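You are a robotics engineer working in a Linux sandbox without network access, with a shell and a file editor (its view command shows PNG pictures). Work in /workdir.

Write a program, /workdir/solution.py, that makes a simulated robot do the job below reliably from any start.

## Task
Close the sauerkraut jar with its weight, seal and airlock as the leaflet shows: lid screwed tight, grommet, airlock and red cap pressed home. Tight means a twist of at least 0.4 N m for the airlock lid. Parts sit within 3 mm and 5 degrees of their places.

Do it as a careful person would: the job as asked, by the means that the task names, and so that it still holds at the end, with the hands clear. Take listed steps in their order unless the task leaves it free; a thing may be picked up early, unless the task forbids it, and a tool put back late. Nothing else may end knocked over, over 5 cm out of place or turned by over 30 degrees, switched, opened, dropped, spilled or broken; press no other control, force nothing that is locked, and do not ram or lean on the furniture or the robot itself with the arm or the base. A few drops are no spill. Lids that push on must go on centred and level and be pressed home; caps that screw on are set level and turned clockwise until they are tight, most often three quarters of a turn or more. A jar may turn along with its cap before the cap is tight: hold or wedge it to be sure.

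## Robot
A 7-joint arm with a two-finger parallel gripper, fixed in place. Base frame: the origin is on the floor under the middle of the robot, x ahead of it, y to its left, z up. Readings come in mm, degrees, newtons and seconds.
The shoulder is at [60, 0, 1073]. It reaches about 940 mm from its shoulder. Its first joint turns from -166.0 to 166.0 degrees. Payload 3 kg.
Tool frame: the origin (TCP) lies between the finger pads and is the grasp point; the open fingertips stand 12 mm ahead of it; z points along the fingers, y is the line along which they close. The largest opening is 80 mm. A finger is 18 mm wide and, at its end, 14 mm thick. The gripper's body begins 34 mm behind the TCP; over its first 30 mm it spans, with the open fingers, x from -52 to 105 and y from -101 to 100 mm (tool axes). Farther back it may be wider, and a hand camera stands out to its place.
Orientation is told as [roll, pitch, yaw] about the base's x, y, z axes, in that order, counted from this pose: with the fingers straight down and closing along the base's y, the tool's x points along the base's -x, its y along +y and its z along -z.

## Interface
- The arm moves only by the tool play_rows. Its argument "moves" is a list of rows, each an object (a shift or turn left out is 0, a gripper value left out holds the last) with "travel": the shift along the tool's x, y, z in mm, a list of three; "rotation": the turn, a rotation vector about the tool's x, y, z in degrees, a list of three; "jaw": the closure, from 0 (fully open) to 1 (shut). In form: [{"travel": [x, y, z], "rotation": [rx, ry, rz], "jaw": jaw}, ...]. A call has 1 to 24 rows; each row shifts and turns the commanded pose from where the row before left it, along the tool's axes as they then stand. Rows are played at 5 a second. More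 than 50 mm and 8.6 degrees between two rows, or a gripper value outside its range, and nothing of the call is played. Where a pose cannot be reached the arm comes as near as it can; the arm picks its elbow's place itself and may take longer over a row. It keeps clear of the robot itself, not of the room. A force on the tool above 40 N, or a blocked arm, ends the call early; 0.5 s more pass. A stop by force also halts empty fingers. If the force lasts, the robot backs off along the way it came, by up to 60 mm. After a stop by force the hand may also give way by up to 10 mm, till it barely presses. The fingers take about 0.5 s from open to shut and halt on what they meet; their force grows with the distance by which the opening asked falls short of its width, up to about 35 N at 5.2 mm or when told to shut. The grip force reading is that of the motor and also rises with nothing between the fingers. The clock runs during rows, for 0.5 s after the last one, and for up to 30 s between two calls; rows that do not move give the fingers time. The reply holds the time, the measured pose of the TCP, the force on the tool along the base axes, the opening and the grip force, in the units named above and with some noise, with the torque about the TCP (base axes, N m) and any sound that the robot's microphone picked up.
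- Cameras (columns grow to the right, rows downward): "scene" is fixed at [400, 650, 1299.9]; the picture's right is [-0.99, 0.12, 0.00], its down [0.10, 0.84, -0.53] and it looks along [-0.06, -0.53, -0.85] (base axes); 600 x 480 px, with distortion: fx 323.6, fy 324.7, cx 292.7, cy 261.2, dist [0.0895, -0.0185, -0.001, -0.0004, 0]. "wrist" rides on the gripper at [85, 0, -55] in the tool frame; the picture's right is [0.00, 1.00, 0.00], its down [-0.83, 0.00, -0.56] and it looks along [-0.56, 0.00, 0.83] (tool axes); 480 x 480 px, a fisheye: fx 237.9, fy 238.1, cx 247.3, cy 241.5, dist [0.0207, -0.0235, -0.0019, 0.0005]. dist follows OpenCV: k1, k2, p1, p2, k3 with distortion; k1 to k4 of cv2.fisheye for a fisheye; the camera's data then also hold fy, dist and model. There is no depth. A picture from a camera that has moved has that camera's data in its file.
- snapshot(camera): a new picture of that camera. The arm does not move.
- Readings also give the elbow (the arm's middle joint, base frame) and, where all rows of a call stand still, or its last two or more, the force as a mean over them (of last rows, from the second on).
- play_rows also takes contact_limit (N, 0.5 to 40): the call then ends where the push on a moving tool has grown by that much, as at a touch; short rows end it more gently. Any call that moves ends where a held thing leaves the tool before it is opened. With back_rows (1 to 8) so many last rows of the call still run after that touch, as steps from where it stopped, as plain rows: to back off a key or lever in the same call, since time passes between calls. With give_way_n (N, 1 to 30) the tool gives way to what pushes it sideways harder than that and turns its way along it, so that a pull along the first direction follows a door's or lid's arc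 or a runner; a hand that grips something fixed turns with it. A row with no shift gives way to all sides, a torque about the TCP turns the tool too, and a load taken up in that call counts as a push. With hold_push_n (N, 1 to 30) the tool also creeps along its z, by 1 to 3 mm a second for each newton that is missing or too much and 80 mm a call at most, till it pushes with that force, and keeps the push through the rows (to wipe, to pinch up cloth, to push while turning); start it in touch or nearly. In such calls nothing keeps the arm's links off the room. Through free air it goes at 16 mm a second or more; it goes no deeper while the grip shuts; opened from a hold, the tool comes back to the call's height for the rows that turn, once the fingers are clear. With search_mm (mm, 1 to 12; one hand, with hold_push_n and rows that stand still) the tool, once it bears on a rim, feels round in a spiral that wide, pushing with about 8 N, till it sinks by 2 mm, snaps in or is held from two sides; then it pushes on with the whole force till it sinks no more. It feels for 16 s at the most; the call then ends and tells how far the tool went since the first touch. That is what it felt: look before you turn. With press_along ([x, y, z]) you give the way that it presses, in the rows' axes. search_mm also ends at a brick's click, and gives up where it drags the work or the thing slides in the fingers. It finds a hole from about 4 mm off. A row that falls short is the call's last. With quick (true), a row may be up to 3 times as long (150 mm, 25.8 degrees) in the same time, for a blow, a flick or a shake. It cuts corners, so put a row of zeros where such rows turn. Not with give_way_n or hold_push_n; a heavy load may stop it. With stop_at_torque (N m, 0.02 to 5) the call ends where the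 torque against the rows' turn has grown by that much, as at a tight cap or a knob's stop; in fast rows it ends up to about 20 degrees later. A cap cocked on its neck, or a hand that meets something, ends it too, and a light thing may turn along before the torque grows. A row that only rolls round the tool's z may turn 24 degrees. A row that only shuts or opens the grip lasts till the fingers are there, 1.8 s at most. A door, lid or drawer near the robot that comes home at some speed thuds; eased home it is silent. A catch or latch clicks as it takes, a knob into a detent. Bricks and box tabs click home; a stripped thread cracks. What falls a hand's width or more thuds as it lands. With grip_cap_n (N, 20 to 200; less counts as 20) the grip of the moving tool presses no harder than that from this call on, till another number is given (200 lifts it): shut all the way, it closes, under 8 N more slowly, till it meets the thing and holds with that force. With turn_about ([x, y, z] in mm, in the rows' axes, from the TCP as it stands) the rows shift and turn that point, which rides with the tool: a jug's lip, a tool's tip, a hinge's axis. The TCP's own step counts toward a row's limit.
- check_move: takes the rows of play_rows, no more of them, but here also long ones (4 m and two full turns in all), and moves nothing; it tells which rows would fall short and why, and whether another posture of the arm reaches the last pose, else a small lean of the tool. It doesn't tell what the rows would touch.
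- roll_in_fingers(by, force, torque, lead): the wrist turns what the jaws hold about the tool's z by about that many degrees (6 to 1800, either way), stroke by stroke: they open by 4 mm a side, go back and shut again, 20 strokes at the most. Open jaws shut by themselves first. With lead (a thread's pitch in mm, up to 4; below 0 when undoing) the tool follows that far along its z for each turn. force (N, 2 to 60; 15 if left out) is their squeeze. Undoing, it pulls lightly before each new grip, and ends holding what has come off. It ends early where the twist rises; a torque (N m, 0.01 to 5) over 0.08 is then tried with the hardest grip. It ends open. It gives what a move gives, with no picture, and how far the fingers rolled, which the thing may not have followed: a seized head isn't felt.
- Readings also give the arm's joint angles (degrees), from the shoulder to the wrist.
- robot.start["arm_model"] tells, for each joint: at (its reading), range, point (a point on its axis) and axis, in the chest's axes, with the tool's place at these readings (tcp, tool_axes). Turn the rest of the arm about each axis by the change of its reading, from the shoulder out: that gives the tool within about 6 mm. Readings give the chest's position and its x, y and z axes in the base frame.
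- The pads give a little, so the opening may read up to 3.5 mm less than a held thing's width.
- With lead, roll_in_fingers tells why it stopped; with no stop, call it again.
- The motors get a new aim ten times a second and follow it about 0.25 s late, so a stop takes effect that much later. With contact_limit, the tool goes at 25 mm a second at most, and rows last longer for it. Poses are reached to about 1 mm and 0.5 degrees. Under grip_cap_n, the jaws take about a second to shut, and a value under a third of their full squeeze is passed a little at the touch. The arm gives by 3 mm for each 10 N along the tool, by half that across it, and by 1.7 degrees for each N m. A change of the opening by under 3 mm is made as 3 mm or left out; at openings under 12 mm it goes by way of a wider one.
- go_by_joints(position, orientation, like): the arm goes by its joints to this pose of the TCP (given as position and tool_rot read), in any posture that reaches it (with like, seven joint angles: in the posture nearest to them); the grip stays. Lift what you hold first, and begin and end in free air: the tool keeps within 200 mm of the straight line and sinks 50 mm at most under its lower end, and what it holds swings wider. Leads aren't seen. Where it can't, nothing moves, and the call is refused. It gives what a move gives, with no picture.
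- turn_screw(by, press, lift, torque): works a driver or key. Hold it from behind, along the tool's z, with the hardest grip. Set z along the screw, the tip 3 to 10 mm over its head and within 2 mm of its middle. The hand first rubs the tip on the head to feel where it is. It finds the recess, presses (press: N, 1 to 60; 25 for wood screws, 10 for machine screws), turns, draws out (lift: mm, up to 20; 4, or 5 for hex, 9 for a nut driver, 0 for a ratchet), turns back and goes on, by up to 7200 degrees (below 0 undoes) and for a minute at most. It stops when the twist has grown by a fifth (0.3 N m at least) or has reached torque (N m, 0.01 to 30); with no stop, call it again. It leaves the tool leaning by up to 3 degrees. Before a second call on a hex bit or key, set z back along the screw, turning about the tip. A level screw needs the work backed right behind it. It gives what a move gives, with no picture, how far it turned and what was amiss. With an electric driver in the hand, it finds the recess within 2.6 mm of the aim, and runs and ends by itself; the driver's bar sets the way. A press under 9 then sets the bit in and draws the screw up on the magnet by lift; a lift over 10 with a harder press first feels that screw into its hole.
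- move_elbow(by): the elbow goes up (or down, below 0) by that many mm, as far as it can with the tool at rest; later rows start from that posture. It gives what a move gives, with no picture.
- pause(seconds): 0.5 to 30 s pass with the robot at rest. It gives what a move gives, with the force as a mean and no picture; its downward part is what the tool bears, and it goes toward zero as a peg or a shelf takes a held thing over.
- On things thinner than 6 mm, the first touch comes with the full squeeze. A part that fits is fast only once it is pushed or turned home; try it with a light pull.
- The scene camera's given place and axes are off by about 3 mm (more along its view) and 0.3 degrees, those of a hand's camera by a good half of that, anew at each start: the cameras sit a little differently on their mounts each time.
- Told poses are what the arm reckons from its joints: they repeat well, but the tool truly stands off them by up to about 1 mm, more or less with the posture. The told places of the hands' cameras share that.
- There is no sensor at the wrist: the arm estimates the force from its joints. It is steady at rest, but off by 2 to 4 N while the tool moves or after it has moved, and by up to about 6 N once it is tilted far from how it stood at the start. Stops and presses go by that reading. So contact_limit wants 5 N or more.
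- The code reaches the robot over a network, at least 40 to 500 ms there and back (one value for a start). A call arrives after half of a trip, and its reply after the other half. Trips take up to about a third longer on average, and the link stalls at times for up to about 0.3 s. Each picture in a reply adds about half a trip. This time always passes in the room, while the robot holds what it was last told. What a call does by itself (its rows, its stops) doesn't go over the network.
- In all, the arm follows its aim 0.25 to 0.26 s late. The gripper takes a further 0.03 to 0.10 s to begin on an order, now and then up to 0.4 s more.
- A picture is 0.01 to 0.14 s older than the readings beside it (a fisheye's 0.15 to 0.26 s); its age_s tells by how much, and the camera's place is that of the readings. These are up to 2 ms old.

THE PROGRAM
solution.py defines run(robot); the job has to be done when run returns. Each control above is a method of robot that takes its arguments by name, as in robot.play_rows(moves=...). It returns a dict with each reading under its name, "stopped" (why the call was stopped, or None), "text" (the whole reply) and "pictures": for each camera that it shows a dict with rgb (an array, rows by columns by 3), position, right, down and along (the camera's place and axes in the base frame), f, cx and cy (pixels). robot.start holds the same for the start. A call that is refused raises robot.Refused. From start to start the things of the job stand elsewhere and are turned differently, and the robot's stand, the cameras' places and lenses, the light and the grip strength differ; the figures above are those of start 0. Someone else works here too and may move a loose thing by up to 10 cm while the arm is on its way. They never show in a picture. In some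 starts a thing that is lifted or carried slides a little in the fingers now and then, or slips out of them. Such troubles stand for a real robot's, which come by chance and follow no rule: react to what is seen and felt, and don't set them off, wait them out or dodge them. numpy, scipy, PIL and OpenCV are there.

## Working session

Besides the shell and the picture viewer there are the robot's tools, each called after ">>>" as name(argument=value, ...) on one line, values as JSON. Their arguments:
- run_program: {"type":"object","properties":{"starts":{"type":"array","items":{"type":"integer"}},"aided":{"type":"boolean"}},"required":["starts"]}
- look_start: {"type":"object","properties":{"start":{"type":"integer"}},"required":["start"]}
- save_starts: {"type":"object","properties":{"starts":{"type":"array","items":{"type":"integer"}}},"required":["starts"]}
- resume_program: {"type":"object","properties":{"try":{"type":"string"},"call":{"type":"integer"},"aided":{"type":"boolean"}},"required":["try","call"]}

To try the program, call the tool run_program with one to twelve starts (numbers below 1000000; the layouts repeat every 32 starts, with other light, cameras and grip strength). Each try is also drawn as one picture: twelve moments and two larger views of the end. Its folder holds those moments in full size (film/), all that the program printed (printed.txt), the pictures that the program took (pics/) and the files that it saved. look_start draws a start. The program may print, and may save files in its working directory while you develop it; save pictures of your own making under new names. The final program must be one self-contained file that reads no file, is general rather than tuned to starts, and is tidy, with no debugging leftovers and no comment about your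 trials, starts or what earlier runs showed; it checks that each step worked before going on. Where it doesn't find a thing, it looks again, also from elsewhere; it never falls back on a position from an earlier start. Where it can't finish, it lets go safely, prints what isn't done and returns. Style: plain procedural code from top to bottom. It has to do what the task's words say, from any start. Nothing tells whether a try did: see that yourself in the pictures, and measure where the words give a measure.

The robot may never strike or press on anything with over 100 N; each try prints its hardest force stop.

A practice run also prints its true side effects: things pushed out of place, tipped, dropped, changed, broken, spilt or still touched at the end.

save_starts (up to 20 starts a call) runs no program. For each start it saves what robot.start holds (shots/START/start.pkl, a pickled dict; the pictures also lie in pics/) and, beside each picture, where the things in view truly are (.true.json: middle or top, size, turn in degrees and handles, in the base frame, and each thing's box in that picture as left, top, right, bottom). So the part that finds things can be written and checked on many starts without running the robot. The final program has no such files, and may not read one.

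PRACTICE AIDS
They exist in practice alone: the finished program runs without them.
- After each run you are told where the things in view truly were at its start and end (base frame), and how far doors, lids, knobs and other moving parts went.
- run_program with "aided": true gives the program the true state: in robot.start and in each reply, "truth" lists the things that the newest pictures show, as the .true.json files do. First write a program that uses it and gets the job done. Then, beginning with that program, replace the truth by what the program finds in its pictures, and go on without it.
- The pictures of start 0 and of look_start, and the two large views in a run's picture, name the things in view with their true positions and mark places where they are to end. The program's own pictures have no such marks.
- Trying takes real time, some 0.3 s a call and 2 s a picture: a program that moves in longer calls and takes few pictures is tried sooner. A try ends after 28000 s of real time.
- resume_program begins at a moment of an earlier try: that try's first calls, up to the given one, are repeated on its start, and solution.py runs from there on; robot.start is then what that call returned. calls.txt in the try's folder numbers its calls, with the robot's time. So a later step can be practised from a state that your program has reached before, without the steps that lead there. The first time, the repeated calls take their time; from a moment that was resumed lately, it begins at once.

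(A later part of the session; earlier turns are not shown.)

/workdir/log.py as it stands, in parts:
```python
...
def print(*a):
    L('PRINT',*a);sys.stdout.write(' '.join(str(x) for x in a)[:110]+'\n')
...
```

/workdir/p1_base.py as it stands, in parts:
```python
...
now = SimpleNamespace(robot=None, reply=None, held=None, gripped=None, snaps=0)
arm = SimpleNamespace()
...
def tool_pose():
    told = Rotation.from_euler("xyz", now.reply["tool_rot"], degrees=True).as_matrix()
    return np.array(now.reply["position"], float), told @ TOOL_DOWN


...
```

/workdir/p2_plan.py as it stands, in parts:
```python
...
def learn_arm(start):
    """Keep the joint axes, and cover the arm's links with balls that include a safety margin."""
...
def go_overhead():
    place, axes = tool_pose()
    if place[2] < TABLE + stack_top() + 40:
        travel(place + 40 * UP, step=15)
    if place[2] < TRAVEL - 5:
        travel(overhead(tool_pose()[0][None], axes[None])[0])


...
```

```bash
cd /workdir && ls runs/087_start113032 | head; cat runs/087_start113032/printed.txt; grep -n "" runs/087_start113032/calls.txt | sed -n '1,5p;150,330p' | cut -c1-170
```

```text
calls.txt
film
film.png
pics
printed.txt
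solution.py
weight: seen 0.8 mm from its place
seal: seen 0.2 mm from its place
lid: tight at 0.72 N m
lid: seen 0.9 mm from its place
grommet: seen 0.8 mm from its place
body: seen 1.0 mm from its place
float: seen 0.8 mm from its place
Trouble with the cap: there is no clear way
While backing off: there is no clear way
While backing off: there is no clear way
Trouble with the cap: there is no clear way
While backing off: there is no clear way
While backing off: there is no clear way
Trouble with the cap: there is no clear way
While backing off: there is no clear way
While backing off: there is no clear way
Trouble with the cap: there is no clear way
While backing off: there is no clear way
While backing off: there is no clear way
Trouble with the cap: there is no clear way
While backing off: there is no clear way
While backing off: there is no clear way
Trouble with the cap: there is no clear way
While backing off: there is no clear way
While backing off: there is no clear way
Trouble with the cap: there is no clear way
While backing off: there is no clear way
While backing off: there is no clear way
Trouble with the cap: there is no clear way
While backing off: there is no clear way
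While backing off: there is no clear way
Trouble with the cap: there is no clear way
While backing off: there is no clear way
While backing off: there is no clear way
Trouble with the cap: there is no clear way
While backing off: there is no clear way
While backing off: there is no clear way
Trouble with the cap: there is no clear way
While backing off: there is no clear way
While backing off: there is no clear way
Trouble with the cap: there is no clear way
While backing off: there is no clear way
While backing off: there is no clear way
Not done: cap
1:1 0.8 s play_rows
2:2 1.7 s play_rows
3:3 4.6 s play_rows
4:4 5.5 s play_rows
5:5 6.7 s pause
150:150 255.1 s snapshot
151:151 259.0 s play_rows
152:152 260.7 s play_rows
153:153 262.8 s play_rows
154:154 265.0 s play_rows
155:155 266.2 s play_rows
156:156 267.4 s pause
157:157 267.6 s snapshot
158:158 270.4 s play_rows
159:159 272.0 s play_rows
160:160 273.1 s pause
161:161 273.3 s snapshot
162:162 275.3 s play_rows
163:163 276.5 s play_rows
164:164 278.6 s play_rows
165:165 281.4 s play_rows
166:166 283.4 s play_rows
167:167 284.6 s pause
168:168 284.8 s snapshot
169:169 285.9 s play_rows
170:170 286.8 s play_rows
171:171 288.0 s pause
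172:172 290.7 s play_rows
173:173 291.8 s play_rows
174:174 293.3 s play_rows
175:175 294.7 s play_rows
176:176 295.8 s play_rows
177:177 298.2 s play_rows
178:178 299.3 s play_rows
179:179 300.4 s pause
180:180 300.6 s snapshot
181:181 301.8 s play_rows
182:182 307.3 s play_rows
183:183 308.4 s play_rows
184:184 309.6 s pause
185:185 309.8 s snapshot
186:186 311.0 s play_rows
187:187 317.6 s go_by_joints
188:188 319.1 s play_rows
189:189 320.0 s play_rows
190:190 321.9 s play_rows
191:191 323.4 s play_rows
192:192 331.0 s play_rows
193:193 332.5 s play_rows
194:194 333.7 s play_rows
195:195 336.8 s play_rows
196:196 338.5 s play_rows
197:197 340.1 s play_rows
198:198 345.5 s play_rows
199:199 347.0 s play_rows
200:200 348.3 s play_rows
201:201 351.4 s play_rows
202:202 353.0 s play_rows
203:203 354.6 s play_rows
204:204 356.9 s play_rows
205:205 357.8 s play_rows
206:206 358.7 s play_rows
207:207 359.6 s play_rows
208:208 360.5 s play_rows
209:209 361.4 s play_rows
210:210 362.2 s play_rows
211:211 363.1 s play_rows
212:212 363.9 s play_rows
213:213 364.8 s play_rows
214:214 365.7 s play_rows
215:215 366.6 s play_rows
216:216 367.4 s play_rows
217:217 368.3 s play_rows
218:218 369.2 s play_rows
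219:219 370.1 s play_rows
220:220 371.0 s play_rows
221:221 371.9 s play_rows
222:222 372.8 s play_rows
223:223 373.6 s play_rows
224:224 374.5 s play_rows
225:225 375.4 s play_rows
226:226 376.3 s play_rows
227:227 377.2 s play_rows
228:228 378.0 s play_rows
229:229 379.1 s play_rows
230:230 380.4 s play_rows
231:231 381.8 s play_rows
232:232 383.7 s play_rows
233:233 385.3 s play_rows
234:234 386.3 s play_rows
235:235 387.1 s play_rows
236:236 388.0 s play_rows
237:237 388.9 s play_rows
238:238 389.8 s play_rows
239:239 390.6 s play_rows
240:240 391.7 s play_rows
241:241 392.6 s play_rows
242:242 393.5 s play_rows
243:243 394.3 s play_rows
244:244 395.2 s play_rows
245:245 396.1 s play_rows
246:246 397.0 s play_rows
247:247 397.9 s play_rows
248:248 398.7 s play_rows
249:249 399.6 s play_rows
250:250 400.5 s play_rows
251:251 401.4 s play_rows
252:252 402.2 s play_rows
253:253 403.1 s play_rows
254:254 404.0 s play_rows
255:255 404.9 s play_rows
256:256 405.8 s play_rows
257:257 406.6 s play_rows
258:258 407.5 s play_rows
259:259 408.6 s play_rows
260:260 409.9 s play_rows
261:261 411.4 s play_rows
262:262 412.3 s play_rows
263:263 414.4 s play_rows
264:264 415.5 s play_rows
265:265 416.6 s pause
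266:266 416.8 s snapshot
267:267 418.0 s play_rows
268:268 423.8 s play_rows
269:269 424.9 s play_rows
270:270 426.0 s pause
271:271 426.3 s snapshot
272:272 427.6 s play_rows
273:273 428.4 s play_rows
274:274 431.9 s play_rows
275:275 434.1 s play_rows
276:276 435.3 s pause
277:277 435.4 s snapshot
278:278 436.8 s play_rows
279:279 438.9 s play_rows
280:280 444.5 s play_rows
281:281 446.6 s play_rows
282:282 447.7 s pause
283:283 447.9 s snapshot
284:284 451.0 s play_rows
285:285 452.9 s play_rows
286:286 457.9 s play_rows
287:287 463.4 s play_rows
288:288 464.3 s play_rows
289:289 465.4 s play_rows
290:290 466.6 s pause
291:291 466.7 s snapshot
292:292 469.5 s play_rows
293:293 470.6 s play_rows
294:294 471.7 s pause
295:295 471.9 s snapshot
296:296 473.9 s play_rows
297:297 475.1 s play_rows
298:298 477.2 s play_rows
299:299 479.8 s play_rows
300:300 481.1 s play_rows
301:301 482.2 s pause
302:302 482.4 s snapshot
303:303 483.6 s play_rows
304:304 484.4 s play_rows
305:305 485.6 s pause
306:306 488.6 s play_rows
307:307 489.5 s play_rows
308:308 490.8 s play_rows
309:309 492.1 s play_rows
310:310 493.1 s play_rows
311:311 495.3 s play_rows
312:312 496.4 s play_rows
313:313 497.6 s pause
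314:314 497.7 s snapshot
315:315 498.9 s play_rows
316:316 504.6 s play_rows
317:317 505.7 s play_rows
318:318 506.9 s pause
319:319 507.1 s snapshot
320:320 508.3 s play_rows
321:321 510.1 s play_rows
322:322 511.4 s play_rows
323:323 513.1 s play_rows
324:324 514.2 s play_rows
325:325 516.4 s play_rows
326:326 518.7 s play_rows
327:327 521.0 s play_rows
328:328 523.2 s play_rows
329:329 524.7 s play_rows
330:330 526.0 s play_rows
```

```bash
cd /workdir && grep -n snapshot runs/087_start113032/calls.txt | tail -8; sed -n '330,420p' runs/087_start113032/calls.txt | awk '{printf "%s:%s:%s  ", $1,$2,$4} NR%6==0{print ""}'; ls runs/087_start113032/pics | tail -8
```

```text
428:428 684.5 s snapshot
435:435 694.4 s snapshot
448:448 713.2 s snapshot
453:453 722.2 s snapshot
459:459 731.1 s snapshot
465:465 743.5 s snapshot
472:472 755.1 s snapshot
476:476 760.8 s snapshot
330:526.0:play_rows  331:527.3:play_rows  332:528.6:play_rows  333:530.5:play_rows  334:531.7:play_rows  335:532.9:pause  
336:533.1:snapshot  337:534.3:play_rows  338:539.9:play_rows  339:541.0:play_rows  340:542.1:pause  341:542.4:snapshot  
342:543.6:play_rows  343:544.5:play_rows  344:547.5:play_rows  345:549.4:play_rows  346:550.5:pause  347:550.8:snapshot  
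348:552.1:play_rows  349:553.8:play_rows  350:558.7:play_rows  351:560.5:play_rows  352:561.7:pause  353:561.8:snapshot  
354:564.2:play_rows  355:565.9:play_rows  356:569.7:play_rows  357:572.1:play_rows  358:573.2:play_rows  359:574.4:pause  
360:574.5:snapshot  361:577.3:play_rows  362:578.9:play_rows  363:580.8:play_rows  364:582.1:play_rows  365:584.1:play_rows  
366:587.7:play_rows  367:589.6:play_rows  368:590.7:play_rows  369:591.6:play_rows  370:592.8:pause  371:596.8:play_rows  
372:597.8:play_rows  373:599.1:play_rows  374:600.4:play_rows  375:601.5:play_rows  376:605.5:play_rows  377:606.4:play_rows  
378:607.6:pause  379:607.7:snapshot  380:608.7:play_rows  381:614.2:play_rows  382:615.1:play_rows  383:616.2:pause  
384:616.4:snapshot  385:617.5:play_rows  386:619.2:play_rows  387:620.3:play_rows  388:621.6:play_rows  389:622.6:play_rows  
390:625.1:play_rows  391:627.4:play_rows  392:629.6:play_rows  393:631.9:play_rows  394:633.3:play_rows  395:634.4:play_rows  
396:635.7:play_rows  397:637.7:play_rows  398:638.5:play_rows  399:639.8:pause  400:639.9:snapshot  401:640.9:play_rows  
402:646.5:play_rows  403:647.4:play_rows  404:648.6:pause  405:648.8:snapshot  406:649.8:play_rows  407:650.6:play_rows  
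408:653.6:play_rows  409:655.5:play_rows  410:656.6:pause  411:656.8:snapshot  412:658.2:play_rows  413:659.8:play_rows  
414:665.3:play_rows  415:667.2:play_rows  416:668.4:pause  417:668.5:snapshot  418:670.4:play_rows  419:672.1:play_rows  
420:674.5:play_rows  508_wrist.json
508_wrist.png
514_wrist.json
514_wrist.png
522_wrist.json
522_wrist.png
526_wrist.json
526_wrist.png
```

View /workdir/runs/087_start113032/film.png

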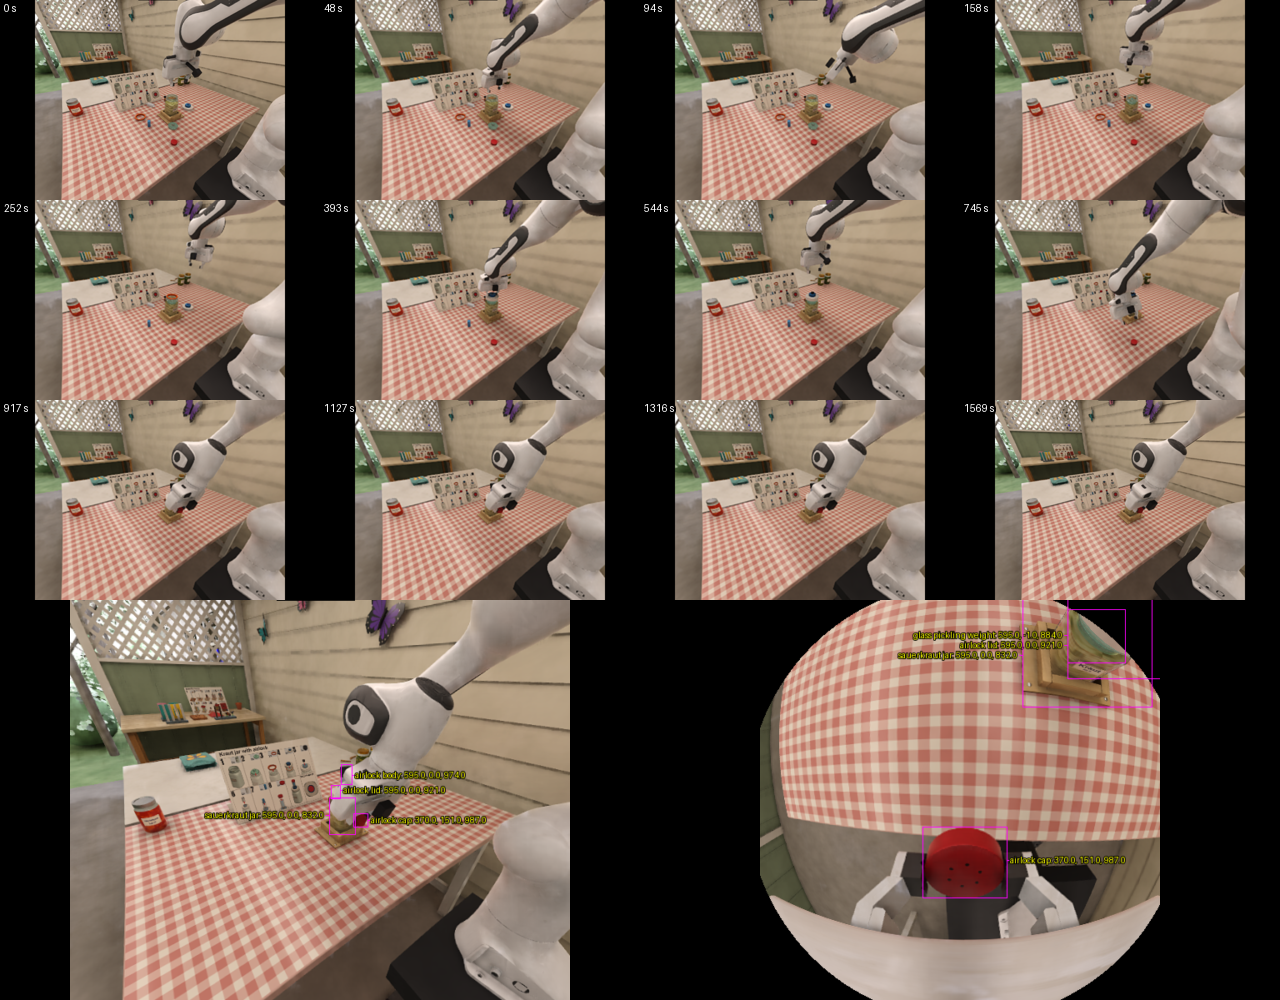

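```bash
cd /workdir && sed -n '470,520p' runs/087_start113032/calls.txt | awk '{printf "%s:%s:%s  ", $1,$2,$4} NR%6==0{print ""}'
cat > ex10.py <<'EOF'


np.set_printoptions(precision=1,suppress=True,linewidth=200)
def run(robot):
    now.robot,now.reply=robot,robot.start; learn_arm(robot.start)
    print(robot.start["text"][:1500])
    print(arm.low, arm.high)
    p,a=tool_pose(); print(p,a)
    for k in range(3):
        go_overhead()
        print(now.reply["text"][:1200])
EOF
cat p1_base.py p2_plan.py p3_vision.py ex10.py > solution.py
```

```text
470:753.7:play_rows  471:754.9:pause  472:755.1:snapshot  473:757.9:play_rows  474:759.5:play_rows  475:760.7:pause  
476:760.8:snapshot  477:762.8:play_rows  478:764.1:play_rows  479:765.5:play_rows  480:766.4:play_rows  481:767.3:play_rows  
482:768.7:play_rows  483:769.6:play_rows  484:770.6:play_rows  485:771.5:play_rows  486:772.5:play_rows  487:773.5:play_rows  
488:774.5:play_rows  489:775.4:play_rows  490:776.4:play_rows  491:777.3:play_rows  492:778.4:play_rows  493:779.3:play_rows  
494:780.3:play_rows  495:781.2:play_rows  496:782.4:play_rows  497:783.3:play_rows  498:784.4:play_rows  499:785.2:play_rows  
500:786.9:pause  501:787.9:play_rows  502:788.8:play_rows  503:791.4:play_rows  504:792.3:play_rows  505:793.4:play_rows  
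506:794.2:play_rows  507:795.3:play_rows  508:796.2:play_rows  509:797.4:play_rows  510:798.2:play_rows  511:799.3:play_rows  
512:800.2:play_rows  513:801.2:play_rows  514:802.1:play_rows  515:803.2:play_rows  516:804.0:play_rows  517:805.2:play_rows  
518:806.1:play_rows  519:807.2:play_rows  520:808.1:play_rows  
```

>>> resume_program(try="087_start113032", call=479)

```text
start 113032: the program ran to its end; ended at 771 s after 6 calls; force stops 0; side effects: kj cap is still touched; picture: runs/088_start113032/film.png
truly, at the start (base frame, mm): glass pickling weight middle [486.0, 68.0, 758.0], turned -17.0 degrees; jar seal middle [708.0, 213.0, 746.0], turned 110.0 degrees; airlock float middle [586.0, 205.0, 765.0], turned 25.0 degrees; airlock lid middle [599.0, -197.0, 758.0], turned 94.0 degrees; rubber grommet middle [861.0, -145.0, 749.0], turned 27.0 degrees; airlock body middle [814.0, 63.0, 757.0], turned 119.0 degrees; airlock cap middle [374.0, 155.0, 746.0], turned -128.0 degrees; sauerkraut jar middle [595.0, 0.0, 832.0], turned -90.0 degrees
truly, at the end (base frame, mm): airlock lid middle [595.0, 0.0, 921.0], turned -77.0 degrees; rubber grommet middle [595.0, 0.0, 941.0], turned 32.0 degrees; airlock body middle [595.0, 0.0, 974.0], turned 83.0 degrees; airlock cap middle [374.0, 155.0, 917.0], turned -127.0 degrees; sauerkraut jar middle [595.0, 0.0, 832.0], turned -95.0 degrees
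clock: 765.5
position: [373.9, 155.0, 918.3]
tool_rot: [-0.2, 7.7, 179.8]
ft_force: [-1.6, -2.2, 0.0]
torque: [0.33, -0.23, 0.02]
opening: 38.4
finger_force: 34.2
joint angles: [95.0, 12.4, -72.8, 137.3, -163.3, -32.9, 10.0]
elbow: [129.9, 98.0, 1375.9]
out of reach, approached as far as the arm can: row 3 (row 3: joint 5, 6 at its end (1 is at the shoulder); short by 33.0 mm and 0.0 degrees)
joints allow a turn about the tool's z of: [110.0, -210.0]
chest position: [0.1, -0.0, 1072.9]
chest axes: [[1.0, 0.0, 0.0], [0.0, 1.0, 0.0], [0.0, 0.0, 1.0]]
[-164.  -99. -164.    6. -164.  -33. -209.] [164.  99. 164. 174. 164. 179. 119.]
[373.9 155.  918.3] [[ 1.  -0.   0.1]
 [-0.  -1.   0. ]
 [ 0.1 -0.  -1. ]]
clock: 767.3
position: [373.8, 155.0, 920.2]
tool_rot: [-0.7, 7.9, -179.7]
ft_force: [-1.9, -1.2, 0.0]
torque: [0.18, -0.31, -0.05]
opening: 38.4
finger_force: 34.0
joint angles: [96.1, 11.4, -73.7, 137.5, -164.3, -32.6, 10.3]
elbow: [130.0, 93.1, 1378.0]
out of reach, approached as far as the arm can: row 1 (row 1: joint 5, 6 at its end (1 is at the shoulder); short by 35.0 mm and 0.0 degrees)
joints allow a turn about the tool's z of: [110.0, -210.0]
chest position: [0.1, -0.0, 1072.9]
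chest axes: [[1.0, 0.0, 0.0], [0.0, 1.0, 0.0], [0.0, 0.0, 1.0]]
clock: 769.1
position: [373.5, 154.8, 922.8]
tool_rot: [-0.7, 8.0, -179.8]
ft_force: [-1.2, -1.8, -0.3]
torque: [0.27, -0.26, -0.02]
opening: 38.4
finger_force: 34.0
joint angles: [97.4, 11.1, -74.9, 137.5, -164.8, -32.9, 10.9]
elbow: [128.1, 91.0, 1378.9]
out of reach, approached as far as the arm can: row 1 (row 1: joint 5, 6 at its end (1 is at the shoulder); short by 35.0 mm and 0.0 degrees)
joints allow a turn about the tool's z of: [110.0, -210.0]
chest position: [0.1, -0.0, 1072.9]
chest axes: [[1.0, 0.0, 0.0], [0.0, 1.0, 0.0], [0.0, 0.0, 1.0]]
clock: 770.9
position: [372.5, 155.2, 925.4]
tool_rot: [-0.8, 8.6, -179.8]
ft_force: [-1.4, -1.9, -0.4]
torque: [0.33, -0.17, -0.03]
opening: 38.4
finger_force: 34.3
joint angles: [102.0, 11.0, -79.3, 138.0, -164.8, -32.5, 11.1]
elbow: [124.3, 90.1, 1379.8]
out of reach, approached as far as the arm can: row 1 (row 1: joint 5, 6 at its end (1 is at the shoulder); short by 34.0 mm and 0.0 degrees)
joints allow a turn about the tool's z of: [110.0, -210.0]
chest position: [0.1, -0.0, 1072.9]
chest axes: [[1.0, 0.0, 0.0], [0.0, 1.0, 0.0], [0.0, 0.0, 1.0]]
```

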